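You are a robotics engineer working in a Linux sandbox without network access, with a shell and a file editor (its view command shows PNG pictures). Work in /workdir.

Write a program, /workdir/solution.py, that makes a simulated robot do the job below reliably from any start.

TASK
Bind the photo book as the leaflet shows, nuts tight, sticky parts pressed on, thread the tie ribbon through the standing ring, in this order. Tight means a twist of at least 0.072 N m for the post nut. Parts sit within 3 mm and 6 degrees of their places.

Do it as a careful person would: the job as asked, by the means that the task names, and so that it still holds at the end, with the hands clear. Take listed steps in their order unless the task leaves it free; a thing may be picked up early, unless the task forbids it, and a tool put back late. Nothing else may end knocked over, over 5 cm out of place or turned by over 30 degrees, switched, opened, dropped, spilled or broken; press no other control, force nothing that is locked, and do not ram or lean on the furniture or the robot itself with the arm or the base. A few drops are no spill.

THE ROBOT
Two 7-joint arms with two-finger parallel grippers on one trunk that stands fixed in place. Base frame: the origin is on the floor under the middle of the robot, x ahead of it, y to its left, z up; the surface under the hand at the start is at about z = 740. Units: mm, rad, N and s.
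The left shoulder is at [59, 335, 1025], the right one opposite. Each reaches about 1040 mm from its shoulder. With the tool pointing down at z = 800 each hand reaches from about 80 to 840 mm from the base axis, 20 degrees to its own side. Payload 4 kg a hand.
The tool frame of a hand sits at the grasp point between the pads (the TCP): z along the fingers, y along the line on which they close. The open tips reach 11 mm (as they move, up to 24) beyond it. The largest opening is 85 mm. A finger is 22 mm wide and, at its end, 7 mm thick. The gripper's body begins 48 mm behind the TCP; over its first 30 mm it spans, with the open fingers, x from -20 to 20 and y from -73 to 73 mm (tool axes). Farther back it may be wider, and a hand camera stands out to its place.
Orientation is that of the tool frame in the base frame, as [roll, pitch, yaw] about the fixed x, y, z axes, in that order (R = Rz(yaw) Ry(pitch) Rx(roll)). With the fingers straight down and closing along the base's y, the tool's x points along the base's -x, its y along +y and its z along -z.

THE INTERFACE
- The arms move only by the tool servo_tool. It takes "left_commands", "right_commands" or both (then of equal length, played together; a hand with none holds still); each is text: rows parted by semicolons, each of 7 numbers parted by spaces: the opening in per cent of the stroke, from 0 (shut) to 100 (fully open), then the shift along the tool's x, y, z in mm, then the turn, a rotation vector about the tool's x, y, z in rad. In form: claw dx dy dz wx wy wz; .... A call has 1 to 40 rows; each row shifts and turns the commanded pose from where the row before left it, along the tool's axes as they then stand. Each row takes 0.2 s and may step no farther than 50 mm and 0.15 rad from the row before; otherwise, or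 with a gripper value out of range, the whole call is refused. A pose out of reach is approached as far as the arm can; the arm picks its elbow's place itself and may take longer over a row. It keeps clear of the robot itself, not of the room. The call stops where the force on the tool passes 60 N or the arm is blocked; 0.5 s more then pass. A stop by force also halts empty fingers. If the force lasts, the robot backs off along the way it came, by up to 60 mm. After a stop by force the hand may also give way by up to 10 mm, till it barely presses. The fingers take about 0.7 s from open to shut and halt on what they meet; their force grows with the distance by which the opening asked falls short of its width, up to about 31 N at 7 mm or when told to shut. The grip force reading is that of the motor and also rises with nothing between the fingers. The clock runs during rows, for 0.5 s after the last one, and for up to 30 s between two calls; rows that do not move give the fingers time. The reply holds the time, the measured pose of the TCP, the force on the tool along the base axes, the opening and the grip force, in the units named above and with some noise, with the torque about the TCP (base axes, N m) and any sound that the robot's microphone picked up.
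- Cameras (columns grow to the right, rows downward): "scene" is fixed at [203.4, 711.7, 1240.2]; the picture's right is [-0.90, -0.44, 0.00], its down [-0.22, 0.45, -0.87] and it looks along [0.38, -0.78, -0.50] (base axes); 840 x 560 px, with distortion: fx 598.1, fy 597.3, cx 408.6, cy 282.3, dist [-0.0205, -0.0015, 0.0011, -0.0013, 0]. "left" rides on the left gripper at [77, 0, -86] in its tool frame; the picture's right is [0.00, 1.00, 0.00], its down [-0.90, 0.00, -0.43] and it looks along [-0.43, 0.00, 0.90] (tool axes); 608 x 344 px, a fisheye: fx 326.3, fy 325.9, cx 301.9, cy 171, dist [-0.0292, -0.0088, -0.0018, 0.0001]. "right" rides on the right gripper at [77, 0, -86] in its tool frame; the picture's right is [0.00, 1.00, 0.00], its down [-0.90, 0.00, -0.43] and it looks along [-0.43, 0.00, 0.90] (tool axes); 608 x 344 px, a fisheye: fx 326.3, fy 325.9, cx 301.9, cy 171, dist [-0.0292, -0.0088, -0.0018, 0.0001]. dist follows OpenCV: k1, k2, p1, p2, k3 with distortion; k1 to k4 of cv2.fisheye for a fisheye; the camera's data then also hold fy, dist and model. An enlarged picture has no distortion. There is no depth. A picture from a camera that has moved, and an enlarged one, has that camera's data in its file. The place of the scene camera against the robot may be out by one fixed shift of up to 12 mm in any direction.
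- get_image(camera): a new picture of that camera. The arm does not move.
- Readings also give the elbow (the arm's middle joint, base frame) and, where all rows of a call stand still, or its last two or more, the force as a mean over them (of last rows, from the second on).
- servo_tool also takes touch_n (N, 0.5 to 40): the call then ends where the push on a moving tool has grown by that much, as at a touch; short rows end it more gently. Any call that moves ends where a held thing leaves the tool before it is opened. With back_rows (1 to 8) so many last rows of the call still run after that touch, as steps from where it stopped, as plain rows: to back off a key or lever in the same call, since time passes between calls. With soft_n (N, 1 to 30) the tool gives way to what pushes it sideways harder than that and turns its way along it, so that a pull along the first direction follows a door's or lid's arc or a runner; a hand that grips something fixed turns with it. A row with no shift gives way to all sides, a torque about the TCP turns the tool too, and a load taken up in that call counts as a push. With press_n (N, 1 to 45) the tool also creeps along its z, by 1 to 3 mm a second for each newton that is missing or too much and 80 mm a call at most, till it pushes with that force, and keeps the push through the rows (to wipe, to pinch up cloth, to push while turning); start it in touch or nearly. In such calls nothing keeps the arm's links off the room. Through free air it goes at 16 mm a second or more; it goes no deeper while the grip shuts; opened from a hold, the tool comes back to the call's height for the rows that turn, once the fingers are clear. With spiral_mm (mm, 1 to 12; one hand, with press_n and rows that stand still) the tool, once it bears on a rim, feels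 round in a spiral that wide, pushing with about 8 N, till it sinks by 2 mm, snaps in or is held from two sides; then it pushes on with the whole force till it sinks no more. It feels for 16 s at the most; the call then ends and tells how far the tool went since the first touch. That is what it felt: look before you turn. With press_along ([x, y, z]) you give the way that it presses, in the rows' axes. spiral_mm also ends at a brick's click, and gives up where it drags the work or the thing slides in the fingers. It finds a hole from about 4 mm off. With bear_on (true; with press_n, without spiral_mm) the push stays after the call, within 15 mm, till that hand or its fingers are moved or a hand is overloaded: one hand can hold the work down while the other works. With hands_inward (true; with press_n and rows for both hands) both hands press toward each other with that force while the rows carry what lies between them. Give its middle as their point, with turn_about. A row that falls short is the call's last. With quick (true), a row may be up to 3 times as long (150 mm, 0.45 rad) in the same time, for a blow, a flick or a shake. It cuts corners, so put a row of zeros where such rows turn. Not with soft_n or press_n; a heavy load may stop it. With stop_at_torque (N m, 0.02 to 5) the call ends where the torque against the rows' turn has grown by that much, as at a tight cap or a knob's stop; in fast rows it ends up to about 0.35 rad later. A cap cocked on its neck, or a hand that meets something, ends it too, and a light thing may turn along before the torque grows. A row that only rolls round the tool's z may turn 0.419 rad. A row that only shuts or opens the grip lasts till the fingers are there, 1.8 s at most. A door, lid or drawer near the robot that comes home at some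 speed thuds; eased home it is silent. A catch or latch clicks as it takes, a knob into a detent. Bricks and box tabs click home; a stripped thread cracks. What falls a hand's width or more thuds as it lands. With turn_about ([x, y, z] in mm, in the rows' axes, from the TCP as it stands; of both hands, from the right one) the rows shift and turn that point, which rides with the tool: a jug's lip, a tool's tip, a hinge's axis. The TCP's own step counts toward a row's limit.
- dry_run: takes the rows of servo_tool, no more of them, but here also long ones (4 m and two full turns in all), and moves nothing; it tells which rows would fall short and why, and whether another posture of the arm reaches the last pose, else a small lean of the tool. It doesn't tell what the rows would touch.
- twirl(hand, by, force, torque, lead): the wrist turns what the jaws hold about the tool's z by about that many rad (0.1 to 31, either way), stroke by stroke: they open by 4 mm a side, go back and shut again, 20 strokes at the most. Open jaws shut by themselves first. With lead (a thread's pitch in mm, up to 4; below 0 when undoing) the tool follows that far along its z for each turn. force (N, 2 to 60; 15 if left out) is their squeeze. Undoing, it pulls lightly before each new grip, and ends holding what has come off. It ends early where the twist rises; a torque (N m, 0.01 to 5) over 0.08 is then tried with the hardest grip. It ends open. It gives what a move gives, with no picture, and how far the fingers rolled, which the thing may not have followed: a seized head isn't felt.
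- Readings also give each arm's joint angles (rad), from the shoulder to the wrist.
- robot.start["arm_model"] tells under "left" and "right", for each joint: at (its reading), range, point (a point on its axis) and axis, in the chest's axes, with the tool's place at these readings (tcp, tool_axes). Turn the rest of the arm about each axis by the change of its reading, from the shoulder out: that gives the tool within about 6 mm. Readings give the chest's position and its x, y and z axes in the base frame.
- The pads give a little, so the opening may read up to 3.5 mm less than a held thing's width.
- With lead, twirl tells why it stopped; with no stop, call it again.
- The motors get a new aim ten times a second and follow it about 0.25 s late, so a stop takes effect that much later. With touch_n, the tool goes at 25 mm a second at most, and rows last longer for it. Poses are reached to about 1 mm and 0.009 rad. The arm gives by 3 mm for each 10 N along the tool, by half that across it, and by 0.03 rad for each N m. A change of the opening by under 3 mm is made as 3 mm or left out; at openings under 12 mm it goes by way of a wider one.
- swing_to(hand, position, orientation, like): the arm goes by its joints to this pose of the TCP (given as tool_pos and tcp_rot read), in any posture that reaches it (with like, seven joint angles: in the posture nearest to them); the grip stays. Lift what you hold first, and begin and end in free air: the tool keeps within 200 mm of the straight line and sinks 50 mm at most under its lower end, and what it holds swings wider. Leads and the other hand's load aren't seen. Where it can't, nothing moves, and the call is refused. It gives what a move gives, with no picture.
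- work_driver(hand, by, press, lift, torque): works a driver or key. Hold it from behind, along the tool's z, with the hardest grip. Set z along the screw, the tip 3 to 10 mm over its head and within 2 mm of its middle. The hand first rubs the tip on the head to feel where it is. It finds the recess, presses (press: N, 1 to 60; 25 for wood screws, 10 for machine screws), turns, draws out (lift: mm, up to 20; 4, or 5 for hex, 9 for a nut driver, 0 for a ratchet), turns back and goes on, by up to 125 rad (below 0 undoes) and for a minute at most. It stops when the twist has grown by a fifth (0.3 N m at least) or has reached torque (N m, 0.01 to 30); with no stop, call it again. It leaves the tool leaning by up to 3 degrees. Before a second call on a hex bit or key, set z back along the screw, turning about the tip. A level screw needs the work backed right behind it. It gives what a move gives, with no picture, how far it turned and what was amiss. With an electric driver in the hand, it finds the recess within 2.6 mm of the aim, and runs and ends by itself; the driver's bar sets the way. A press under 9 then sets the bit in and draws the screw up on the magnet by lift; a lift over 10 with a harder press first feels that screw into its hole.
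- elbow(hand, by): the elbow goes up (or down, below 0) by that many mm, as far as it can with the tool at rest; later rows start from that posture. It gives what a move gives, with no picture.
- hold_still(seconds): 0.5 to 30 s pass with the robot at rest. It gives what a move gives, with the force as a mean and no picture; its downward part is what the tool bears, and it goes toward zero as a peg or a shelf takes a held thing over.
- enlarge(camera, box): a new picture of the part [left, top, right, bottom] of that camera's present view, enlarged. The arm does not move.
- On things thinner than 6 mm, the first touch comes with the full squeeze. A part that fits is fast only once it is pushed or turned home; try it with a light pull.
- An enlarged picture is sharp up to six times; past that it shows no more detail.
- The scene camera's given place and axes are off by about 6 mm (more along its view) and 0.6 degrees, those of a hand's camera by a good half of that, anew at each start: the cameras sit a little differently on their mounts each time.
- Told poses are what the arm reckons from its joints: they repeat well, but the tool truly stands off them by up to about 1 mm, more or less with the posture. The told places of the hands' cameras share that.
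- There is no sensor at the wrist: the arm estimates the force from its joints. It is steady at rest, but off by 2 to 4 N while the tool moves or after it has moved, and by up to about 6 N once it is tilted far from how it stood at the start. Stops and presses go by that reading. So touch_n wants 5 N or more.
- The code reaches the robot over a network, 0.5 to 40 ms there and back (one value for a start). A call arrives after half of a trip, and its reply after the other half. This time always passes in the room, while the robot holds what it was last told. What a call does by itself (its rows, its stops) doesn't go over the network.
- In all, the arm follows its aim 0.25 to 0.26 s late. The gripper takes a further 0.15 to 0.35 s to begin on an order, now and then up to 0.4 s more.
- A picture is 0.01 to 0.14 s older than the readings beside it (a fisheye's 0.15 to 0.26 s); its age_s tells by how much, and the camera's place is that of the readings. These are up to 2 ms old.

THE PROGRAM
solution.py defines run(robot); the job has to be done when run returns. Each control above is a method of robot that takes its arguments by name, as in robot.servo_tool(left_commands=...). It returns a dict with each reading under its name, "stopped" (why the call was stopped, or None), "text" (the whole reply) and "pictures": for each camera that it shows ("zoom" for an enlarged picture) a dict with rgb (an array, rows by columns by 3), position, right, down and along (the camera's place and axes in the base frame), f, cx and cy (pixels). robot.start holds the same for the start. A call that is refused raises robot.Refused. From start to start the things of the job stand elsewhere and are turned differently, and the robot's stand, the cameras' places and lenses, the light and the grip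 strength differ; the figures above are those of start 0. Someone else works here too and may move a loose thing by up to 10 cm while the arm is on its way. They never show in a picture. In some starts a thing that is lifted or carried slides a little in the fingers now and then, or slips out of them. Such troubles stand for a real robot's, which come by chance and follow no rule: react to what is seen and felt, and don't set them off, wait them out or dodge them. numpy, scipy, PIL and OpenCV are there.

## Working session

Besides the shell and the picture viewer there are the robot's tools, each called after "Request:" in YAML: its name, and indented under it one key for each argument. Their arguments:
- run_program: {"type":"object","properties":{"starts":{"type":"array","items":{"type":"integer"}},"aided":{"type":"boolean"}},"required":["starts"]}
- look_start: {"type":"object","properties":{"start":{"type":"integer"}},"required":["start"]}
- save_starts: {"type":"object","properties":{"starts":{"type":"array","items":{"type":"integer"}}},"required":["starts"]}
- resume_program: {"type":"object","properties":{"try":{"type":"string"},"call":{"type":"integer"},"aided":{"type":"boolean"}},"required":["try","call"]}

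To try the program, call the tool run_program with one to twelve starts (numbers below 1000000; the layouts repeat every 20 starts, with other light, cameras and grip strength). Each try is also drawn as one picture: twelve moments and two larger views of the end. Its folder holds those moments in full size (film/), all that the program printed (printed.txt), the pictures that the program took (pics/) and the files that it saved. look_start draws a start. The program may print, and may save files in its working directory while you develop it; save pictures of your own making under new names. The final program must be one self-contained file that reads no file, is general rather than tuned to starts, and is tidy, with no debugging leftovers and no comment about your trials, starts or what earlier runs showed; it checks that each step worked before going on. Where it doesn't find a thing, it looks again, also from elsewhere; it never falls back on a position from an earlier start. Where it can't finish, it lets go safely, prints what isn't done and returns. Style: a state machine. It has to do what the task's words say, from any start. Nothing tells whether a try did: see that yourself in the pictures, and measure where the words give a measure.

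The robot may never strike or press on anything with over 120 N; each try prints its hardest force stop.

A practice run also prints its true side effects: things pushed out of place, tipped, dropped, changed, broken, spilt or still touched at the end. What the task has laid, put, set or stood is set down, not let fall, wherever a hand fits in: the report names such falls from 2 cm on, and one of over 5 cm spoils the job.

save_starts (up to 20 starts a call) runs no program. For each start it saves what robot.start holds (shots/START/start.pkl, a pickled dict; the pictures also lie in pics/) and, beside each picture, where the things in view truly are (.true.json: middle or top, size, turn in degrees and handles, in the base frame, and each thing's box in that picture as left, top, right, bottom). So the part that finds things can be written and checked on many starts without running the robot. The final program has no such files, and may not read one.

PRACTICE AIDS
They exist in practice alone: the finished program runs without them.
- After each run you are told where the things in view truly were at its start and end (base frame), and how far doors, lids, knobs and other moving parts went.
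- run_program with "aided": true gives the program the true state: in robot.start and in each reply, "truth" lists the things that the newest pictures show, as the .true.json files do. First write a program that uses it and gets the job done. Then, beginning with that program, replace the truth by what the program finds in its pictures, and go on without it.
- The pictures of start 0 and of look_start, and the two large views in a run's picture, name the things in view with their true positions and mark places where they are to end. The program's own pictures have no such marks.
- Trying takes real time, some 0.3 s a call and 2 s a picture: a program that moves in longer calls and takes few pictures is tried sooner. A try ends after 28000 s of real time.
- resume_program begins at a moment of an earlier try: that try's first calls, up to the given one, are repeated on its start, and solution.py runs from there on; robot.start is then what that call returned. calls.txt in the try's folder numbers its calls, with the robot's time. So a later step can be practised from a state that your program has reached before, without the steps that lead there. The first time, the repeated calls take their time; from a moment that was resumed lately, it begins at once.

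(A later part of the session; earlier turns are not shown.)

```bash
cd /workdir && cat src/e_hand.py src/d_parts.py
```

```text
# ---------------------------------------------------------------- handling the parts

HOVER = 35.0
SLANT = math.atan2(0.90, 0.43)
LEANS = np.radians([0, 8, -8, 14, -14, 20, -20, 25, -25])
STEEPEST_LEAN = math.radians(65)
HOOP_WIDTH = 18.0
SWING_SAG = 55.0
PEELING_ANGLES = np.radians(np.arange(2.5, 36, 2.5))
LAYING_GAP = 1.5


class Sighting(NamedTuple):
    """A part, its measured pose, and the views that show it."""

    part: Part
    pose: np.ndarray
    views: list


class Grip(NamedTuple):
    """The tool's pose in a part's frame, the width that the jaws meet there, and the room they leave.

    A grip with a drawback is used only where that spares as much hindrance.
    """

    pose: np.ndarray
    width: float
    play: float = 14.0
    drawback: float = 0.0


def upending_grip(pose, height, closing, width, side=1):
    """A grip from above on a tilted thing, from which a lean about the closing line stands it up."""
    down = -unit(UP - closing * (UP @ closing))
    toward_top = np.cross(closing, down)
    slant = toward_top @ pose[:3, 2]
    way = np.sign(slant) if abs(slant) > 0.25 else side
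    tips = apply(pose, (0, 0, height)) + 7 * slant * toward_top + (4 + 2 * abs(slant)) * down
    tool = pose_of(np.c_[way * toward_top, way * closing, down], tips) @ shift(0, 0, -tip_reach(width))
    return Grip(inverse(pose) @ tool, width, 10)


def upending_grips(part, pose):
    """The ways to take a nut or the ring, however it lies."""
    width = part.holds[0].width
    if part is RING:
        ways = [(pose[:3, 1], width)] if abs(pose[2, 1]) < 0.45 else []
        ways += [(pose[:3, 0], HOOP_WIDTH)] if abs(pose[2, 0]) < 0.45 else []
        return [upending_grip(pose, HOOP_HEIGHT, closing, across, side)
                for closing, across in ways or [(pose[:3, 1], width)] for side in (1, -1)]
    if abs(pose[2, 2]) < 0.97:
        return [upending_grip(pose, NUT_HEIGHT / 2, unit(np.cross(UP, pose[:3, 2])), width)]
    grips = [upending_grip(pose, NUT_HEIGHT / 2, closing, width) for closing in around(24)]
    return [Grip(grip.pose @ shift(aside, 0, -higher), width, grip.play, 0.04 * abs(aside) + 0.1 * higher)
            for grip in grips for aside in (0, 5, -5) for higher in (0, 4)]


def hindrances(sighting, grips, missed):
    """For each grip, how much stands in the way of the fingers; below 1 means next to nothing."""
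    if len(sighting.views) < 2:
        return np.zeros(len(grips))
    part, pose, views = sighting
    points = brinks(views, place(pose), part.radius + 20, np.arange(pose[2, 3] - 12, pose[2, 3] + 50))
    points = points[apply(inverse(pose), points)[:, 2] > 1.2] if tilt(pose) < 0.6 else points
    scores = []
    for grip in grips:
        tips = pose @ grip.pose @ shift(0, 0, tip_reach(grip.width))
        x, y, z = apply(inverse(tips), points).T
        outer = (grip.width + grip.play) / 2 + 7.5 + 0.55 * np.maximum(-z - 12, 0)
        beside = np.maximum(abs(x) - 11, abs(y) - outer)[(z < -1) & (abs(y) > grip.width / 2 + 2.5)]
        sides = grip.width / 2 + np.array([4, 8, 12])
        soles = apply(tips, lattice(span(9, 3), np.r_[-sides, sides]))
        covered = min(1 - view.share(WOOD, soles) - view.share(GREY, soles) for view in views)
        tried = sum(gap(place(tool), place(tips)) < 10 and abs(tool[:3, 1] @ tips[:3, 1]) > 0.88 for tool in missed)
        scores.append((np.sum(beside < 0) + 0.05 * np.sum(beside < 5)) / 25 + 2 * covered + 3 * tried + grip.drawback)
    return np.array(scores)


def peeling_way(sighting):
    """The level way to the side on which a part shows under one that sticks to it, or None.

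    The ring sticks to whatever it stands on, and the green tag to whatever lies on it.
    """
    part, pose, views = sighting

    def showing(points, *tints):
        return np.mean([sum(view.sample(apply(pose, points)[None], view.mask(tint))[0] for tint in tints) for view in views], 0)

    if part is BACK_COVER and views:
        rim = lattice(span(64, 1), span(38, 1))
        green = rim[showing(rim, GREEN) > 0.6]
        if len(green) > 30 and pose[2, 3] > BOARD + 4:
            return unit(pose[:3, 0] * (1, 1, 0)) * np.sign(green[:, 0].mean())
    if part is RING and views and pose[2, 3] > RACK + 1 and tilt(pose) < 0.15:
        rim = np.concatenate([radius * around(48) for radius in (20, 24, 28, 32)])
        card = rim[showing(rim, WOOD, GREY) < 0.3]
        if len(card) > 10:
            return unit(pose[:3, :3] @ card.mean(0) * (1, 1, 0))
    return None


class Hand(Arm):
    """An arm that measures parts from close by, takes them and puts them down."""

    def __init__(self, link, side):
        super().__init__(link, side)
        self.part = self.hold = self.source = self.overview = None
        self.held_width, self.missed = 0.0, []

    def look_round(self, point, radius):
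        """Views of a point from three sides."""
        return [self.watch(point, radius, max(225, 2.8 * radius), self.sign * yaw, SLANT) for yaw in np.radians([220, 10, 115])]

    def look_down(self, point, radius, distance=200):
        return self.watch(point, radius, distance, self.sign * math.pi / 2)

    def inspect(self, part, guess, thorough=False):
        """Measures a part that seems to lie at a pose; None if it is not there."""
        if part.body is None:
            view = self.look_down(part.middle(guess), part.radius)
            guess = nearest_spot(part, view, guess)
            if guess is None:
                return None
            pose, share = fit_edges([view], part.edges, guess, LYING_AT_ANY_HEIGHT, (4, 2, 1, 1))
            if share > 0.87 and on_rack(pose) and not thorough:
                return Sighting(part, pose, [view])
        views = self.look_round(part.middle(guess), part.radius + 25)
        pose = part.measure(part, views, guess)
        return None if pose is None else Sighting(part, pose, views)

    def suits(self, *poses):
        return all(self.chain.reach(pose) <= EASY_REACH + 5 and self.can_work(pose) for pose in poses)

    def level_grip(self, sighting, hold, goal, yaws):
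        """A grip that takes a part to a goal, leaning no more than the reach asks for, or None."""
        x, y, z = hold.point
        for lean, yaw in itertools.product(LEANS, yaws):
            lowest = z if on_rack(sighting.pose) else 11 * abs(math.sin(lean)) - 1
            grip = pinch((x, y, max(z, lowest)), hold.yaw + yaw, hold.width, lean)
            if self.suits(sighting.pose @ grip, goal @ grip):
                return Grip(grip, hold.width)
        return None

    def within_reach(self, sighting, grip, most=0.11):
        """A grip, tilted if the part lies too near the shoulder or too far from it."""
        tool = self.eased(sighting.pose @ grip.pose, sighting.part.middle(sighting.pose), most)
        return grip._replace(pose=inverse(sighting.pose) @ tool)

    def shallow_grip(self, sighting, hold, goal, yaws):
        """A grip for a part that leaves the finger tips no room to lean in, or None."""
        for yaw in yaws:
            grip = self.within_reach(sighting, Grip(pinch(hold.point, hold.yaw + yaw, hold.width), hold.width))
            if self.can_work(sighting.pose @ grip.pose) and self.can_work(self.eased(goal @ grip.pose, place(goal))):
                return grip
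        return None

    def take(self, sighting, grip):
        """Closes the jaws on a part, if it still lies where it was seen, and lifts it."""
        part, pose, _ = sighting
        way = peeling_way(sighting)
        self.opening = grip.width + grip.play
        self.travel(pose @ grip.pose @ shift(0, 0, -HOVER))
        self.wait()
        pose = confirm(part, self.look(part.middle(pose), part.radius + 5), pose)
        if pose is None:
            raise Trouble(f"the {part.name} has moved")
        self.close_on(part, pose, grip)
        if way is None:
            self.move(raised(self.pose, HOVER), pace=8)
        else:
            self.peel(pose, way)
        self.check_hold()

    def close_on(self, part, pose, grip):
        target = pose @ grip.pose
        self.missed.append(target)
        if not self.go(target @ shift(0, 0, 6 - HOVER), target, pace=3, touch_n=7):
            if np.linalg.norm(place(self.pose) - place(target)) > 2:
                raise Trouble(f"the fingers meet something beside the {part.name}")
            self.go(self.pose @ shift(0, 0, -0.5))
        self.jaws(grip.width - part.squeeze)
        if not -min(3, 0.5 * grip.width) < self.width - grip.width < 1.8:
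            raise Trouble(f"the jaws have not closed on the {part.name}")
        self.part, self.hold, self.source, self.held_width = part, inverse(self.pose) @ pose, self.pose, self.width
        self.missed.clear()

    def peel(self, pose, way):
        """Tilts the held part up about its edge, which parts it from what sticks under it, and lifts it."""
        start, corners = raised(self.pose, 0.7), apply(pose, self.part.body)
        pivot = place(pose) + way * ((corners - place(pose)) @ way).max()
        self.go(start, *(swung(start, pivot, angle * np.cross(UP, way)) for angle in PEELING_ANGLES), pace=3, touch_n=8)
        self.go(raised(self.pose, HOVER), pace=5)
        self.move(raised(start, HOVER + 10), pace=10)

    def holds(self):
        return self.part is not None and abs(self.width - self.held_width) < min(1.5, 0.5 * self.held_width)

    def check_hold(self):
        if not self.holds():
            raise Trouble(f"the {self.part.name} has slipped from the fingers")

    def aim_for(self, goal):
        """The tool pose that brings the held part to a pose."""
        return goal @ inverse(self.hold)

    def carry(self, target):
        """Takes the held part to a tool pose, no higher than it has to go."""
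        height = max(self.pose[2, 3], target[2, 3])
        if np.linalg.norm(rotation_between(self.pose, target)) < 0.6:
            self.move(self.overhead(self.pose, height), self.overhead(target, height), target, pace=20)
        else:
            self.travel(target, height + SWING_SAG)
        self.wait()
        self.check_hold()

    def regauge(self, view=None):
        """Measures how the part sits between the fingers now."""
        part, guess = self.part, self.pose @ self.hold
        view = view or self.look(apply(guess, (0, 0, part.thickness)), part.radius)
        slid = clearest([view], part.edges, variations(guess, x=span(6, 0.5)))
        fits = [fit_edges([view], part.edges, start, BETWEEN_PADS, (2, 1, 1)) for start in (guess, slid)]
        pose, share = fits[1] if fits[1][1] > fits[0][1] + 0.15 else fits[0]
        if share < 0.4:
            raise Trouble(f"the {part.name} has shifted in the fingers")
        self.hold = inverse(self.pose) @ pose

    def approach(self, target, heights):
        """Comes down over a pose in steps, each of which improves the aim."""
        for height in heights:
            self.move(raised(target, height), pace=10)

    def lower(self, target, force=6):
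        """Goes down slowly, and tells whether it got there without touching anything."""
        return self.go(target, pace=1, touch_n=force)

    def withdraw(self):
        self.move(raised(self.pose, 20), self.overhead(self.pose, self.pose[2, 3] + HOVER + 10, UTMOST_REACH), pace=10)

    def release(self, by=10):
        self.jaws(max(self.width + by, 16))
        self.part = None
        self.withdraw()

    def set_down(self, target):
        """Lowers the held part until it bears, near a tool pose, and lets go."""
        self.carry(raised(target, 20))
        self.move(raised(target, 5), pace=5)
        self.lower(raised(target, -4), 5)
        self.release()

    def lay_loosely(self, goal):
        """Brings the held sticky part to just over its place, so that it settles flat when the jaws open."""
        target = self.eased(self.aim_for(goal), place(goal), reach=UTMOST_REACH - 6)
        self.approach(target, (12, 9, 7, 5))
        self.check_hold()
        self.lower(raised(target, LAYING_GAP), 5)

    def stand_up(self, spot):
        """Sets the held nut or ring down on its foot."""
        targets = [self.aim_for(spot @ turn(0, 0, yaw)) for yaw in span(math.pi, math.pi / 6)[1:]]
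        for target in sorted(targets, key=lambda pose: (0.2 * pose[:3, 0] + pose[:3, 2]) @ spot[:3, 0]):
            excess = np.linalg.norm(lean_of(target)) - STEEPEST_LEAN
            if excess > 0:
                target = raised(swung(target, self.part.middle(spot), excess * unit(lean_of(target))), 3)
            if self.suits(target):
                return self.set_down(target)
        raise Trouble(f"the {self.side} arm cannot stand the {self.part.name} up")

    def push(self, force):
        """Comes down on what lies just below, and presses on it without dragging it along."""
        self.wait(3)
        idle = self.reading("force")[2]
        if self.lower(raised(self.pose, -14), 5):
            raise Trouble("there is nothing to press on")
        spot = place(self.pose)
        inward = unit((self.chain.shoulder - spot) * (1, 1, 0))
        steps = []
        while len(steps) < 14 and self.reading("force")[2] - idle < force:
            steps.append(self.pose[:3, :3].T @ ((spot - place(self.pose)) * (0.7, 0.7, 0) + 0.6 * inward - 2.5 * UP))
            if self.play([[*steps[-1], 0, 0, 0]] + [[0] * 6] * 2)["stopped"]:
                raise Trouble("the press was stopped")
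        self.wait(10)
        pressed = self.reading("force")[2] - idle > 0.8 * force
        self.play([[*-step, 0, 0, 0] for step in reversed(steps)] + [[0] * 6])
        self.forget_aim()
        if not pressed:
            raise Trouble("the press has not built up")

    def press(self, point, yaw, force=22):
        """Presses on a point with the shut finger tips."""
        target = self.eased(pinch(point, yaw, 0), point, 0.3)
        self.opening = 0
        self.travel(raised(target, HOVER))
        self.approach(target, (8, 6, 4.5))
        self.push(force)
        self.withdraw()

    def let_go(self):
        """Puts back what the hand holds, opens it and takes it up out of the way."""
        if self.holds():
            self.go(raised(self.pose, HOVER), pace=8)
            self.set_down(self.source)
        else:
            self.part = None
            self.jaws(min(self.width, self.opening) + 8)
            self.go(raised(self.pose, HOVER), pace=8)


# ---------------------------------------------------------------- the parts

# A part's origin is the middle of its underside. Its x runs along the book from the posts to the
# tags. The jig's origin is that of the back cover lying in it.

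BOARD = 746.0
RACK = 754.0
JIG_HEIGHT = 790.0
JIG_FLOOR = -38.0
JIG_BASE = shift(0, -40, JIG_FLOOR)
JIG_SIZE = (190, 210)
POSTS = np.array([(-44, 19, 0), (-44, -19, 0)], float)
POST_TOP = 38.0
HOOP_HEIGHT = 12.0
NUT_HEIGHT = 11.0

GREY = Tint((-0.05, 0.05), (-0.04, 0.04), 0.3)
WOOD = Tint((0.05, 0.7), (-0.46, -0.11))
BRASS = Tint((-0.1, 0.8), (-9.0, -0.21), yellow=0.19)
PINK = Tint((-0.14, 0.5), (0.045, 0.24), 0.45)
PALE = Tint((-0.2, 0.55), (0.025, 0.3), 0.6)
CREAM = Tint((-0.18, 0.09), (-0.13, 0.12), 0.55)
RED = Tint((0.55, 9.0), (-0.1, 0.5))
GREEN = Tint((-0.6, -0.12), (-0.4, -0.1), 0.3)
BLUE = Tint((-0.5, -0.08), (0.1, 0.6))
YELLOW = Tint((-0.3, 0.16), (-9.0, -0.33))
PURPLE = Tint((-0.04, 0.5), (0.24, 9.0))
ORANGE = Tint((0.12, 0.7), (-0.5, -0.2))
TEAL = Tint((-9.0, -0.35), (-0.2, 0.2))


def holes_at(x, z):
    return np.concatenate([circle((x, y, z), HOLE_RADIUS, inward=True) for y in POSTS[:, 1]])


def page_edges():
    """The outline of a page; beside the photo it must not be taken for the photo's own."""
    edges = np.r_[rectangle(108, 58, 2, 2), holes_at(-44, 2)]
    edges[edges[:, 0] > -32, 10] = 1.0
    return edges


def heart_corners():
    lobe = [(7.5 + 7.5 * math.cos(a), 5.5 + 7.5 * math.sin(a)) for a in np.radians(np.arange(-45, 166, 15))]
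    return [(0, -13)] + lobe + [(-x, y) for x, y in reversed(lobe)]


def post_edges(posts, lowest):
    """The edges of posts from a height up, as seen from an eye."""
    heights = np.arange(max(lowest, POST_TOP - 16), POST_TOP - 1.4, 1.0)
    tips = [circle(post + POST_TOP * UP, 1.5, room=1.3) for post in posts]
    return lambda eye: np.concatenate(tips + [cylinder_sides(eye, post, 2.5, heights) for post in posts])


JIG_EDGES = rectangle(*JIG_SIZE, JIG_FLOOR - 1, 11, 4, (0, -40))
TAG_EDGES = np.r_[polygon([(35, 11), (26, 20), (-35, 20), (-35, -20), (26, -20), (35, -11)], 1.5, 1.5),
                  circle((24, 0, 1.8), 7, inward=True)]
GREEN_TAG_EDGES = np.r_[TAG_EDGES[TAG_EDGES[:, 0] > 9], rectangle(39.4, 36, 1.5, 0, middle=(-13.3, 0))]
GREEN_TAG_HEAD = np.r_[polygon([(35, 11), (26, 20), (7, 20), (7, -20), (26, -20), (35, -11)], 1.5, 1.5),
                       circle((24, 0, 1.8), 7, inward=True)]
COVER_EDGES = rectangle(108, 58, 3, 3)
NUT_EDGES = np.r_[circle((0, 0, NUT_HEIGHT), 2.8, inward=True), circle((0, 0, NUT_HEIGHT), 6.7, room=1.2)]
HOOP = around(24)[:, [0, 2, 1]] * 8 + HOOP_HEIGHT * UP
HOOP_SPOKES = unit(HOOP - HOOP_HEIGHT * UP)
HOOP_EDGES = np.concatenate([edge_rows(HOOP + out * HOOP_SPOKES + (0, side, 0), unit(out * HOOP_SPOKES + (0, side, 0)), UP)
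                             for out in (-1, 1) for side in (-1.2, 1.2)])

COVER_BODY = lattice((-54, 54), (-29, 29), (2, 3))
RING_BODY = lattice((-10.8, 10.8), (-10.8, 10.8), (0.1, 2.9))
NUT_BODY = np.concatenate([around(20) * radius + z * UP for radius, z in ((5.8, 0), (7.6, 3.6), (7.6, 10.3), (6.7, 11))])


class Hold(NamedTuple):
    """Where on a part the finger tips meet, the jaws' yaw there, and the width between them."""

    point: tuple
    width: float
    yaw: float = 0.0


@dataclasses.dataclass(frozen=True, eq=False)
class Part:
    """What a part looks like and how it is taken.

    spot yields rough poses from any view, and measure gives an exact one from three views, or None.
    The first hold is the one that the part is put in place by. A part with a body has been tipped
    out, and may lie any way up.
    """

    name: str
    tint: Tint
    spot: Callable
    measure: Callable
    radius: float
    thickness: float
    holds: list
    squeeze: float = 5.0
    edges: np.ndarray = None
    outline: np.ndarray = None
    body: np.ndarray = None
    holes: float = 0.0
    pattern: float = 4.0

    def middle(self, pose):
        return apply(pose, (0, 0, self.thickness / 2))


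def spot_jig(view):
    """Where a wide view shows a wooden plate of the size of the jig's base, or None."""
    for patch in patches(view, solid(view, WOOD, 4, 8), JIG_HEIGHT + JIG_FLOOR, 25000, 46000):
        middle, sides, angle = cv2.minAreaRect(patch[:, :2].astype(np.float32))
        if abs(min(sides) - 190) < 14 and abs(max(sides) - 210) < 14:
            yaw = math.radians(angle + (90 if sides[0] > sides[1] else 0))
            return level(*middle, JIG_HEIGHT + JIG_FLOOR, wrap(yaw + math.pi / 2, math.pi) - math.pi / 2) @ inverse(JIG_BASE)
    return None


def shows_sheet(part, view, pose):
    """Whether a sheet's own colour shows between its holes, or else in its middle."""
    return view.share(part.tint, apply(pose, lattice(part.holes + span(6, 2), span(10, 2), part.thickness))) > 0.55


def spot_sheets(part, view, z):
    holes = find_holes(view, level(*view.middle[:2], z + part.thickness), view.radius)
    for a, b in hole_pairs(holes, 3.5):
        across = holes[b] - holes[a]
        middle = view.eye + ((holes[a] + holes[b]) / 2 - view.eye) * HOLE_SPACING / np.linalg.norm(across)
        yaw = wrap(math.atan2(across[1], across[0]), math.pi) - math.pi / 2
        poses = np.array([level(*middle, way) @ shift(-part.holes, 0, -part.thickness) for way in (yaw, yaw + math.pi)])
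        pose = clearest([view], part.edges, poses, 1.5) if part.holes else poses[0]
        if shows_sheet(part, view, pose):
            yield pose


def spot_shapes(part, view, z):
    mask = solid(view, part.tint, part.pattern, 4)
    outline = (part.edges if part.outline is None else part.outline)[::2]
    size, middle = np.ptp(outline[:, :2], axis=0), shift(*outline[:, :2].mean(0), 0)
    outline, slack = np.c_[apply(inverse(middle), outline[:, :3]), outline[:, 3:]], span(size.max() / 4, size.max() / 32)
    for patch in patches(view, mask, z + part.thickness, 0.3 * size.prod(), 1.6 * size.prod()):
        poses = variations(level(*patch.mean(0)[:2], z), x=slack, y=slack, yaw=span(math.pi, 0.12))
        pose, score = best_cover(view, mask, outline, poses, 2.5)
        if score > 0.3:
            poses = variations(pose, x=span(6, 1), y=span(5, 1), yaw=np.r_[span(0.12, 0.03), math.pi + span(0.12, 0.03)])
            yield clearest([view], part.edges[::2], poses @ inverse(middle), 1.0)


def spot_brass(part, view, z):
    for patch in patches(view, solid(view, BRASS, 4, 4.5), z, 90, 900):
        extent = 2 * cv2.minEnclosingCircle(patch[:, :2].astype(np.float32))[1]
        if part is NUT or extent > 20:
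            yield level(*patch.mean(0) - part.thickness / 2 * UP)


def nearest_spot(part, view, guess):
    return min(part.spot(part, view, guess[2, 3]), key=lambda pose: gap(place(pose), place(guess)), default=None)


def on_rack(pose):
    return abs(pose[2, 3] - RACK) < 2 and tilt(pose) < 0.05


def measure_flat(part, views, guess):
    spots = [(view, nearest_spot(part, view, guess)) for view in views]
    spots = [(view, pose) for view, pose in spots if pose is not None and gap(place(pose), place(guess)) < 22]
    if not spots:
        return None
    middle = crossing([(view, apply(pose, (0, 0, part.thickness))) for view, pose in spots])
    poses = np.concatenate([variations(level(*middle, heading(pose)), x=span(2, 2), y=span(2, 2), z=span(3, 3),
                                       roll=span(0.72, 0.12), pitch=span(0.4, 0.1)) for _, pose in spots])
    pose = clearest(views, part.edges[::3], poses @ shift(0, 0, -part.thickness), 1.5)
    pose, share = fit_edges(views, part.edges, pose, ANY_WAY, (4, 3, 2, 1, 1))
    return pose if share > 0.55 else None


def blob_middle(views, tint, near, within):
    """The point at which the views' rays through the nearest blob of a tint meet."""
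    sights = []
    for view in views:
        blobs = [patch.mean(0) for patch in patches(view, solid(view, tint, 4, 4.5), near[2], 70)]
        blob = min(blobs, key=lambda middle: gap(middle, near), default=None)
        if blob is not None and gap(blob, near) < within:
            sights.append((view, blob))
    return crossing(sights) if len(sights) > 1 else None


def measure_cover(part, views, guess):
    guess = nearest_spot(part, views[0], guess)
    if guess is None:
        return None
    pose, _ = fit_body(views, part.tint, part.body, variations(guess, z=span(10, 5), roll=span(0.2, 0.2), pitch=span(0.2, 0.2)), 3)
    pose, share = fit_edges(views, part.edges, pose, ANY_WAY, (3, 2, 1, 1))
    posts = lattice(POSTS[0, 0], POSTS[:, 1], np.arange(8, 36, 2))
    ways = [pose, pose @ turn(0, 0, math.pi)]
    shown = [np.mean([view.share(BRASS, apply(way, posts)) for view in views]) for way in ways]
    return ways[np.argmax(shown)] if share > 0.5 and max(shown) > 0.4 else None


def tumbled(middle, height, spins):
    """Poses in which a thing may lie with its middle, at a height above its foot, near a point."""
    slants = [(0, 0)] + [(yaw, slant) for yaw in span(math.pi, math.pi / 6)[1:] for slant in (0.4, 0.8, 1.2, 1.6)]
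    return [level(*middle + offset, yaw) @ turn(slant, 0, 0) @ level(0, 0, -height, spin)
            for yaw, slant in slants for spin in spins for offset in (np.zeros(3), *(2.5 * around(4)))]


def upright_nut(views, guess):
    """The pose of a nut that stands on its collar near a pose, going by its top face, or None."""
    pose = clearest(views, NUT_EDGES, variations(levelled(guess), x=span(2, 0.5), y=span(2, 0.5), z=span(6, 1)))
    pose, share = fit_edges(views, NUT_EDGES, pose, leeway(2, 2, 2, 0, 0, 0), (1.2, 1, 1))
    return pose if share > 0.6 else None


def measure_nut(part, views, guess):
    middle = blob_middle(views, BRASS, part.middle(guess), 20)
    if middle is None:
        return None
    pose, share = fit_body(views, BRASS, part.body, tumbled(middle, 6.5, [0]))
    standing = upright_nut(views, level(*middle - 6.5 * UP)) if share < 0.8 or abs(pose[2, 2]) > 0.95 else None
    return standing if standing is not None else pose if share > 0.6 else None


def measure_ring(part, views, guess):
    middle = blob_middle(views, BRASS, place(guess), 20)
    if middle is None:
        return None
    pose, share = fit_body(views, BRASS, part.body, tumbled(middle, 1.5, span(0.6, 0.3)), 12)
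    ways = [pose @ shift(0, 0, 1.5) @ turn(flip, 0, 0) @ level(0, 0, -1.5, spin)
            for flip in (0, math.pi) for spin in (0, math.pi / 2)]
    ways = np.array([way for way in ways if apply(way, HOOP)[:, 2].min() > TABLE - 2] or ways)
    return clearest(views, HOOP_EDGES, ways, 1.0) if share > 0.5 else None


def confirm(part, view, pose):
    """The pose of a measured part as one more view shows it, or None if it is no longer there."""
    if part.tint is BRASS:
        misses = outline_misses(view, distance_outside(view, BRASS), part.body, pose[None])
        return pose if np.mean(abs(misses) < 1.2) > 0.3 else None
    pose, share = fit_edges([view], part.edges, pose, LYING, (3, 2, 1, 1))
    return pose if share > 0.45 else None


def measure_posts(view, book, posts, lowest):
    """The pose of the book, going by what shows of its posts above a height, or None."""
    edges = post_edges(posts, lowest)
    pose = clearest([view], edges, variations(book, x=span(4, 0.4), y=span(4, 0.4)))
    pose, share = fit_edges([view], edges, pose, leeway(3, 3, 0, 0, 0, len(posts) - 1), (1.2, 1.2, 1.2))
    return pose if share > 0.35 else None


def measure_tag_head(view, guess):
    """The pose of the green tag, going by the head that stands out from the book, or None."""
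    edges = TAG_EDGES[TAG_EDGES[:, 0] > 13]
    pose = clearest([view], edges, variations(guess, x=span(10, 1), y=span(5, 1), yaw=span(0.15, 0.03)), 0.7)
    pose, share = fit_edges([view], edges, pose, LYING, (2, 1, 1))
    return pose if share > 0.55 else None


def holds_across(width, z, *places):
    return [Hold((x, 0, z), width) for x in places]


def page(name, tint):
    return Part(f"{name} page", tint, spot_sheets, measure_flat, 70, 2, holds_across(58, -2.5, -40, -15, 15, 42),
                edges=page_edges(), holes=-44)


QUARTER = math.pi / 2
PAGES = [page("blue", BLUE), page("yellow", YELLOW), page("purple", PURPLE), page("orange", ORANGE), page("teal", TEAL)]
SPACER = Part("spacer", CREAM, spot_sheets, measure_flat, 45, 3,
              holds_across(58, -2, 0) + [Hold((0, y, -2), 20, QUARTER) for y in (0, 22, -22)],
              edges=np.r_[rectangle(20, 58, 3, 3), holes_at(0, 3)])
FRONT_COVER = Part("front cover", PINK, spot_sheets, measure_flat, 70, 3, holds_across(58, -2, -40, -15, 15, 42),
                   edges=np.r_[COVER_EDGES, holes_at(-44, 3)], holes=-44)
BACK_COVER = Part("back cover", PINK, spot_shapes, measure_cover, 70, 3, holds_across(42.5, 16, -44), 8,
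                  COVER_EDGES, body=COVER_BODY)
GREEN_TAG = Part("green tag", GREEN, spot_shapes, measure_flat, 55, 1.5, holds_across(40, -2.5, 28, 0, -26), 4,
                 GREEN_TAG_EDGES, GREEN_TAG_HEAD)
WHITE_TAG = Part("white tag", PALE, spot_shapes, measure_flat, 55, 1.5, holds_across(40, -2.5, 23, 0, -26), 4,
                 TAG_EDGES, pattern=14)
HEART = Part("heart", RED, spot_shapes, measure_flat, 30, 4, [Hold((0, 0, -0.2), 26), Hold((0, 5, -0.2), 30, QUARTER)], 4,
             polygon(heart_corners(), 4, 4, 1))
RING = Part("standing ring", BRASS, spot_brass, measure_ring, 30, 3, holds_across(2.1, 4, 0), body=RING_BODY)
NUT = Part("nut", BRASS, spot_brass, measure_nut, 22, NUT_HEIGHT, holds_across(15, 2, 0), edges=NUT_EDGES, body=NUT_BODY)
```

```bash
cd /workdir && cat src/e_ribbon.py; cat dev/sum.sh
```

```text
# ---------------------------------------------------------------- the ribbon

RIBBON = Tint((-0.3, 0.06), (-9.0, -0.3))
FREE_ENDS = (21.0, 23.5, 19.0, 22.0, 25.0, 20.0)
PAD_HALF_WIDTH = 11.0
BASE_TOP = JIG_HEIGHT + JIG_FLOOR
ABOVE_FOOT = RING.thickness + 0.5 - HOOP_HEIGHT
RAMP_LENGTH = 35.0
PINCHING_FORCE = 16.0
PINCHING_LEANS = np.radians(np.arange(0, 25))
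GIVING_LEANS = np.radians(np.arange(-23, 11))
MOST_DROOP = math.radians(38)
LEAN_BETWEEN_HANDS = math.radians(42)
GRIPPER_HULL = np.concatenate([lattice((-deep, deep), (-wide, wide), z) for deep, wide, z in ((11, 15, 24), (11, 40, -20), (20, 58, -50))])


def corner_at(point, lean):
    """The tool pose with the front corner of the shut pads at a point, and the camera on the -x side."""
    return pinch(point, 0, 0, lean) @ shift(PAD_HALF_WIDTH, 0, 0)


def off_base(jig, points):
    """How far points lie outside the outline of the jig's base."""
    return (abs(apply(inverse(jig @ JIG_BASE), points)[..., :2]) - np.array(JIG_SIZE) / 2).max(-1)


def ribbon_grips(view, jig, free_length):
    """Where a ribbon that lies on the table, or runs up onto the jig's base, can be pinched.

    Returns the places near an end, with x pointing to it, each with a measure of how much more of
    the ribbon lies in the fingers' way; and the places on any straight stretch.
    """
    grid = grid_on(level(*view.middle[:2], TABLE), 1.1 * view.radius, 0.7)
    grid[..., 2] += (BASE_TOP - TABLE) * np.clip(1 - off_base(jig, grid) / RAMP_LENGTH, 0, 1) ** 2
    points = grid[view.sample(grid, solid(view, RIBBON, 1, 1.5)) > 0.5]
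    if len(points) < 100:
        return [], []
    tree = spatial.cKDTree(points)
    steps = tree.sparse_distance_matrix(tree, 1.7).tocsr()
    paths = csgraph.dijkstra(steps, indices=range(0, len(points), 4), limit=free_length + 14)

    def grip_at(point, way):
        on_base = off_base(jig, point) < -3
        grip = level(*point[:2], BASE_TOP if on_base else TABLE, math.atan2(way[1], way[0]))
        soles = apply(grip, lattice(np.arange(-22.5, 3, 3), span(15, 5)))
        bare = sum(view.share(tint, soles) for tint in (GREY, WOOD, RIBBON)) > 0.6
        return [grip] if bare and (on_base or off_base(jig, soles).min() > 1.5) else []

    def grip_near_end(path):
        for first, middle, last in ((free_length - 6, free_length, free_length + 12), (5, 13, 13)):
            before, known, behind = (points[abs(path - length) < 1.5] for length in (first, middle, last))
            if min(map(len, (before, known, behind))) >= 10 and np.ptp(behind, axis=0).max() < 9:
                way = unit((before.mean(0) - behind.mean(0)) * (1, 1, 0))
                return grip_at(known.mean(0) - (free_length - middle) * way, way)
        return []

    ends, stretches = [], []
    lopsided = np.array([np.linalg.norm(point - points[path < 10].mean(0)) for point, path in zip(points[::4], paths)])
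    for index in np.argsort(-lopsided):
        point, path = points[4 * index], paths[index]
        close = points[path < 10]
        beyond = 3 * point - 2 * close.mean(0)
        if lopsided[index] < 0.5 and 100 < len(close) < 240 and index % 3 == 0:
            way = np.linalg.svd(close - close.mean(0), full_matrices=False)[2][0]
            stretches += grip_at(point, way * np.sign(-way @ jig[:3, 1]))
        elif lopsided[index] > 3.8 and 45 < len(close) < 130 and view.shows(beyond) and gap(beyond, view.middle) < 1.1 * view.radius:
            for grip in grip_near_end(path):
                x, y, _ = apply(inverse(grip), points).T
                strays = np.sum((abs(x + PAD_HALF_WIDTH) < PAD_HALF_WIDTH) & (abs(abs(y) - 10) < 3.5)) / 50
                if all(gap(place(grip), place(end)) > 10 for end, _ in ends):
                    ends.append((grip, strays))
    return ends, stretches


def on_ribbon(views, frame, points):
    """Those of the points of a frame that lie on the ribbon in all views."""
    for view in views:
        pixels_per_mm = view.focus / np.linalg.norm(view.middle - view.eye)
        mask = cv2.dilate(view.mask(RIBBON), disc(1.6 * pixels_per_mm))
        points = points[ndimage.map_coordinates(mask, view.project(apply(frame, points)).T[::-1], order=0) > 0.5]
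    return points


class Threading:
    """One hand pushes the ribbon's end through the hoop from behind, and the other draws it on.

    Places near the hoop are given in its frame, whose x points to the robot. The taker leans back
    so far that its camera looks through the hoop.
    """

    def __init__(self, giver, taker, jig, hoop):
        self.giver, self.taker, self.jig, self.hoop = giver, taker, jig, hoop
        self.yard = jig @ level(0, 110, TABLE - JIG_HEIGHT, -QUARTER)
        self.spare_place = self.yard
        self.leans = [lean for lean in GIVING_LEANS if giver.chain.reach(self.giving((-30, 0, 10), lean)) < UTMOST_REACH]
        if not self.leans:
            raise Trouble("the standing ring is out of reach")
        self.behind = giver.overhead(self.giving((-48, 0, 12), self.nearest_lean(0.0)), 0, UTMOST_REACH)
        self.aside = self.taking((60, -taker.sign * 190, 55))

    def nearest_lean(self, wanted):
        return min(self.leans, key=lambda lean: abs(lean - wanted))

    def giving(self, point, lean):
        return self.hoop @ corner_at(point, lean)

    def taking(self, point, lean=math.radians(45)):
        return self.hoop @ pinch(point, math.pi, 0, -lean)

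    def corner(self):
        return apply(inverse(self.hoop) @ self.giver.pose, (-PAD_HALF_WIDTH, 0, tip_reach(0)))

    def pinching(self, grip):
        """The giver's most upright pose for a grip behind the book, or None. Upright it holds best."""
        poses = (grip @ corner_at((0, 0, 0), lean) for lean in PINCHING_LEANS)
        pose = next((pose for pose in poses if self.giver.chain.reach(raised(pose, 30)) < UTMOST_REACH - 1), None)
        if pose is None or abs(heading(inverse(self.yard) @ grip)) > 2.2:
            return None
        x, y, _ = apply(inverse(self.jig) @ pose, GRIPPER_HULL).T
        return pose if abs(x).max() < 105 and y.min() > 36 and self.giver.can_work(pose) else None

    def pinch_up(self, target):
        giver = self.giver
        giver.opening = 15
        giver.travel(raised(target, 30))
        giver.approach(target, (20, 16))
        if not giver.go(raised(target, 4), pace=3, touch_n=7) or giver.lower(raised(target, -8), 5):
            raise Trouble("the fingers do not come down beside the ribbon")
        giver.wait(4, press_n=PINCHING_FORCE)
        giver.opening = 0
        giver.wait(8, press_n=PINCHING_FORCE)
        giver.forget_aim()
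        giver.go(raised(target, 30), pace=6)

    def lay_down(self, target):
        giver = self.giver
        giver.move(giver.overhead(target, giver.pose[2, 3], UTMOST_REACH), raised(target, 16), pace=10)
        giver.go(raised(target, 4), pace=4, touch_n=7)
        giver.release(16)

    def stir(self, stretches, count):
        """Drags a stretch of the ribbon to where it has more room, so that an end trails after it."""
        local = inverse(self.yard)
        for grip in sorted(stretches, key=lambda pose: gap(place(local @ pose), (45 - 30 * (count % 3), 0)))[:40]:
            x, y, _ = place(local @ grip)
            goals = (self.yard @ shift(x + way * math.copysign(1, -x), -math.copysign(20, y), 0) for way in (50, 35, 20))
            target, goal = self.pinching(grip), next((pose for pose in map(self.pinching, goals) if pose is not None), None)
            if target is not None and goal is not None:
                self.pinch_up(target)
                return self.lay_down(goal)

    def pinch_end(self, count):
        """Looks for an end of the ribbon and pinches it up. Tells whether there was one to try."""
        giver = self.giver
        ahead, yaw = ((-10, 180), (-10, 165), (-45, 195))[count % 3]
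        view = giver.watch(apply(self.yard, (ahead, 0, 0)), 100, 250, giver.sign * math.radians(yaw))
        ends, stretches = ribbon_grips(view, self.jig, FREE_ENDS[count % len(FREE_ENDS)])
        choices = [(inverse(self.yard) @ end, self.pinching(end), strays) for end, strays in ends]
        choices = [(strays + abs(heading(end)) - 4 * tilt(target) - 0.003 * end[0, 3], end[1, 3], target)
                   for end, target, strays in choices if target is not None]
        if not choices:
            self.stir(stretches, count)
            return False
        _, side, target = min(choices, key=lambda choice: choice[0])
        self.spare_place = self.yard @ shift(10, math.copysign(40, side), 0)
        self.pinch_up(target)
        return True

    def survey(self, sides):
        """The points of the ribbon's free end, as the taker sees it from several sides."""
        taker, corner, views = self.taker, self.corner(), []
        for aside in sides:
            taker.move(self.taking((45, -taker.sign * aside, 40)))
            taker.wait()
            views.append(taker.look(apply(self.hoop, corner + (14, 0, 0)), 34))
        cone = lattice(np.arange(3, 42, 0.5), span(16, 0.5), np.arange(-28, 26, 0.5))
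        cone = cone[(abs(cone[:, 1]) < 3 + 0.5 * cone[:, 0]) & (cone[:, 2] > -2 - 1.8 * cone[:, 0]) & (cone[:, 2] < 10 + cone[:, 0])]
        points = corner + cone
        return on_ribbon(views, self.hoop, points[points[:, 2] > ABOVE_FOOT])

    def free_end(self):
        """The root and the tip of the end that stands out from the giver's fingers, or None."""
        points = self.survey((130, 45, -50))
        lengths = np.linalg.norm(points - self.corner(), axis=1)
        if len(points) < 200 or lengths.min() > 11 or not 17 < np.percentile(lengths, 98) < 36:
            return None
        return points[points[:, 0] < points[:, 0].min() + 3].mean(0), points[lengths > np.percentile(lengths, 98) - 2].mean(0)

    def levelling_lean(self, root, tip):
        """The giver's lean at which the free end would stand out level."""
        return math.asin(-self.hoop[:3, 0] @ self.giver.pose[:3, 2]) + math.asin(unit(tip - root)[2])

    def fetch(self, first):
        """Brings an end of the ribbon to behind the hoop; a pinch may well miss it."""
        giver, taker = self.giver, self.taker
        taker.opening = 0
        taker.travel(self.aside)
        for count in range(first, first + 7):
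            if self.pinch_end(count):
                giver.move(giver.overhead(giver.pose, self.behind[2, 3], UTMOST_REACH), self.behind, pace=12)
                end = self.free_end()
                if end is not None and (count > 1 or self.leans[0] - self.levelling_lean(*end) < MOST_DROOP):
                    return end
                self.break_off()
        raise Trouble("no end of the ribbon can be got hold of")

    def push_through(self, root, tip, height):
        """Levels the free end, leads its tip into the hoop at a height, and brings the fingers up to the hoop."""
        giver, tool = self.giver, inverse(self.hoop) @ self.giver.pose
        lean = self.nearest_lean(self.levelling_lean(root, tip))
        root, tip = apply(corner_at((0, 0, 0), lean) @ inverse(tool), (root, tip))
        lowest = max(-5.5, -7.5 - 2 * PAD_HALF_WIDTH * math.sin(lean))
        ahead = np.array([-6 - tip[0], -tip[1], max(height - tip[2], lowest)])
        home = np.array([-3.2 - (6 + root[2]) * max(lean, 0), -root[1], max(2.5 - root[2], lowest)])
        for back, pace in ((6, 6), (0, 2)):
            giver.move(giver.overhead(self.giving(ahead - (back, 0, 0), lean), 0, UTMOST_REACH + 4), pace=pace)
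        if not giver.go(self.giving(ahead + (min(8, home[0] - ahead[0]), 0, 0), lean), self.giving(home, lean), pace=2, touch_n=6):
            raise Trouble("the fingers meet something behind the standing ring")
        return lean

    def insert(self, end):
        """Pushes the free end through the hoop. Tells the giver's lean and where the end shows."""
        for height in (0, 2.5, -2.5):
            lean = self.push_through(*end, height)
            points = self.survey((-50, 130, 45))
            through = points[(points[:, 0] > 10) & (points[:, 0] < 15)]
            if len(through) > 30 and abs(through[:, 1].mean()) < 7 and through[:, 2].mean() < 8:
                return lean, through.mean(0)
            self.giver.move(self.giving(self.corner() - (20, 0, 0), lean), self.behind, pace=5)
            end = self.free_end()
            if end is None:
                break
        raise Trouble("the ribbon's end has not come through the standing ring")

    def hand_over(self, lean, end):
        """The taker shuts on the end, as upright as the giver lets it stand, and draws it on."""
        giver, taker = self.giver, self.taker
        lean += LEAN_BETWEEN_HANDS
        lowest = 1.8 - HOOP_HEIGHT + PAD_HALF_WIDTH * math.sin(lean)
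        tips = np.array([2.5 + PAD_HALF_WIDTH * math.cos(lean), np.clip(end[1], -3, 3), np.clip(end[2] - 6, lowest, 3)])
        taker.opening = 22
        taker.move(self.taking(tips + (30, 0, 8), lean), pace=20)
        taker.move(self.taking(tips + (14, 0, 2), lean), pace=5)
        target = self.taking(tips, lean)
        if not taker.go(target, pace=2, touch_n=7) and gap(place(taker.pose), place(target)) > 2.5:
            raise Trouble("the fingers meet something before the standing ring")
        taker.jaws(0)
        if taker.width > 1.2:
            raise Trouble("the fingers have shut on the standing ring")
        giver.jaws(18)
        giver.wait(3)
        giver.go(giver.overhead(shift(*(-6 * self.hoop[:3, 0] + 18 * UP)) @ giver.pose, 0, UTMOST_REACH + 5), pace=5)
        self.draw(taker, self.taking, (lean, lean / 2, 0, 0))

    def draw(self, hand, posing, leans):
        """Draws about half of the ribbon through, and lays its end down on the jig's base."""
        way = (45, 0, 3), (90, 0, 0), (128, 0, -15), (122, 0, BASE_TOP - self.hoop[2, 3] + 5)
        first, *others = map(posing, way, leans)
        hand.move(first, pace=4)
        hand.move(*others, pace=6)
        hand.release(16)

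    def draw_on(self, outlet):
        """Takes an end that lies through the hoop, where it stands out over the ring's foot, and draws it on."""
        giver = self.giver
        target = self.giving((2 * PAD_HALF_WIDTH + 12.5, outlet[1], 0.8 - HOOP_HEIGHT), 0)
        giver.opening = 14
        giver.travel(raised(target, HOVER))
        giver.approach(target, (20, 12, 8, 6))
        if not giver.lower(target, 5):
            giver.go(raised(giver.pose, 0.4))
        giver.jaws(0)
        self.draw(giver, self.giving, (0, 0.2, 0.35, 0.35))

    def check(self):
        """Where the ribbon comes out of the hoop, or None, and whether it has been drawn well through."""
        giver, hoop = self.giver, self.hoop
        views = [giver.watch(apply(hoop, (20, 0, -15)), 65, 230, giver.sign * yaw, math.radians(55)) for yaw in (0.1, 1.0)]
        inlet, outlet = (on_ribbon(views, hoop, lattice(x + span(2.5, 0.5), span(8, 0.5), np.arange(-14, -5, 0.5))) for x in (-17, 17))
        hanging = on_ribbon(views, hoop, lattice(48 + span(6, 1), span(30, 1), np.arange(-84, 0)))
        return (outlet.mean(0), len(hanging) > 20) if min(len(inlet), len(outlet)) > 20 else (None, False)

    def break_off(self):
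        """Takes the taker away from the hoop, and has the giver lay down what it may hold behind it."""
        giver, taker = self.giver, self.taker
        taker.jaws(22)
        if gap(place(taker.pose), place(self.hoop)) < 45:
            taker.go(shift(*(35 * self.hoop[:3, 0] + 25 * UP)) @ taker.pose, pace=8)
        taker.opening = 0
        taker.move(taker.overhead(taker.pose, self.aside[2, 3]), self.aside)
        if giver.opening == 0 and giver.pose[2, 3] > self.hoop[2, 3] and self.corner()[0] < 0:
            giver.go(shift(*(-20 * self.hoop[:3, 0])) @ giver.pose, self.behind, pace=5)
            self.lay_down(next(pose for pose in map(self.pinching, (self.spare_place, self.yard)) if pose is not None))


#!/bin/bash
# sum.sh RUN : troubles and the end of each try
for d in $(ls -d /workdir/runs/$1_* | sort -V); do echo "# $(basename $d)"; awk '/^==/{s=$2" "$3" pic "$9} /^While/{sub(/^While [^:]*: /,""); print "  ["s"] "$0} /left the tool|SOUND|SHORT/{print "  ["s"] "substr($0,5,110)} /^END|Error/{print "  "$0" (last "s")"}' $d/out.txt | cut -c1-170 | uniq; done
```

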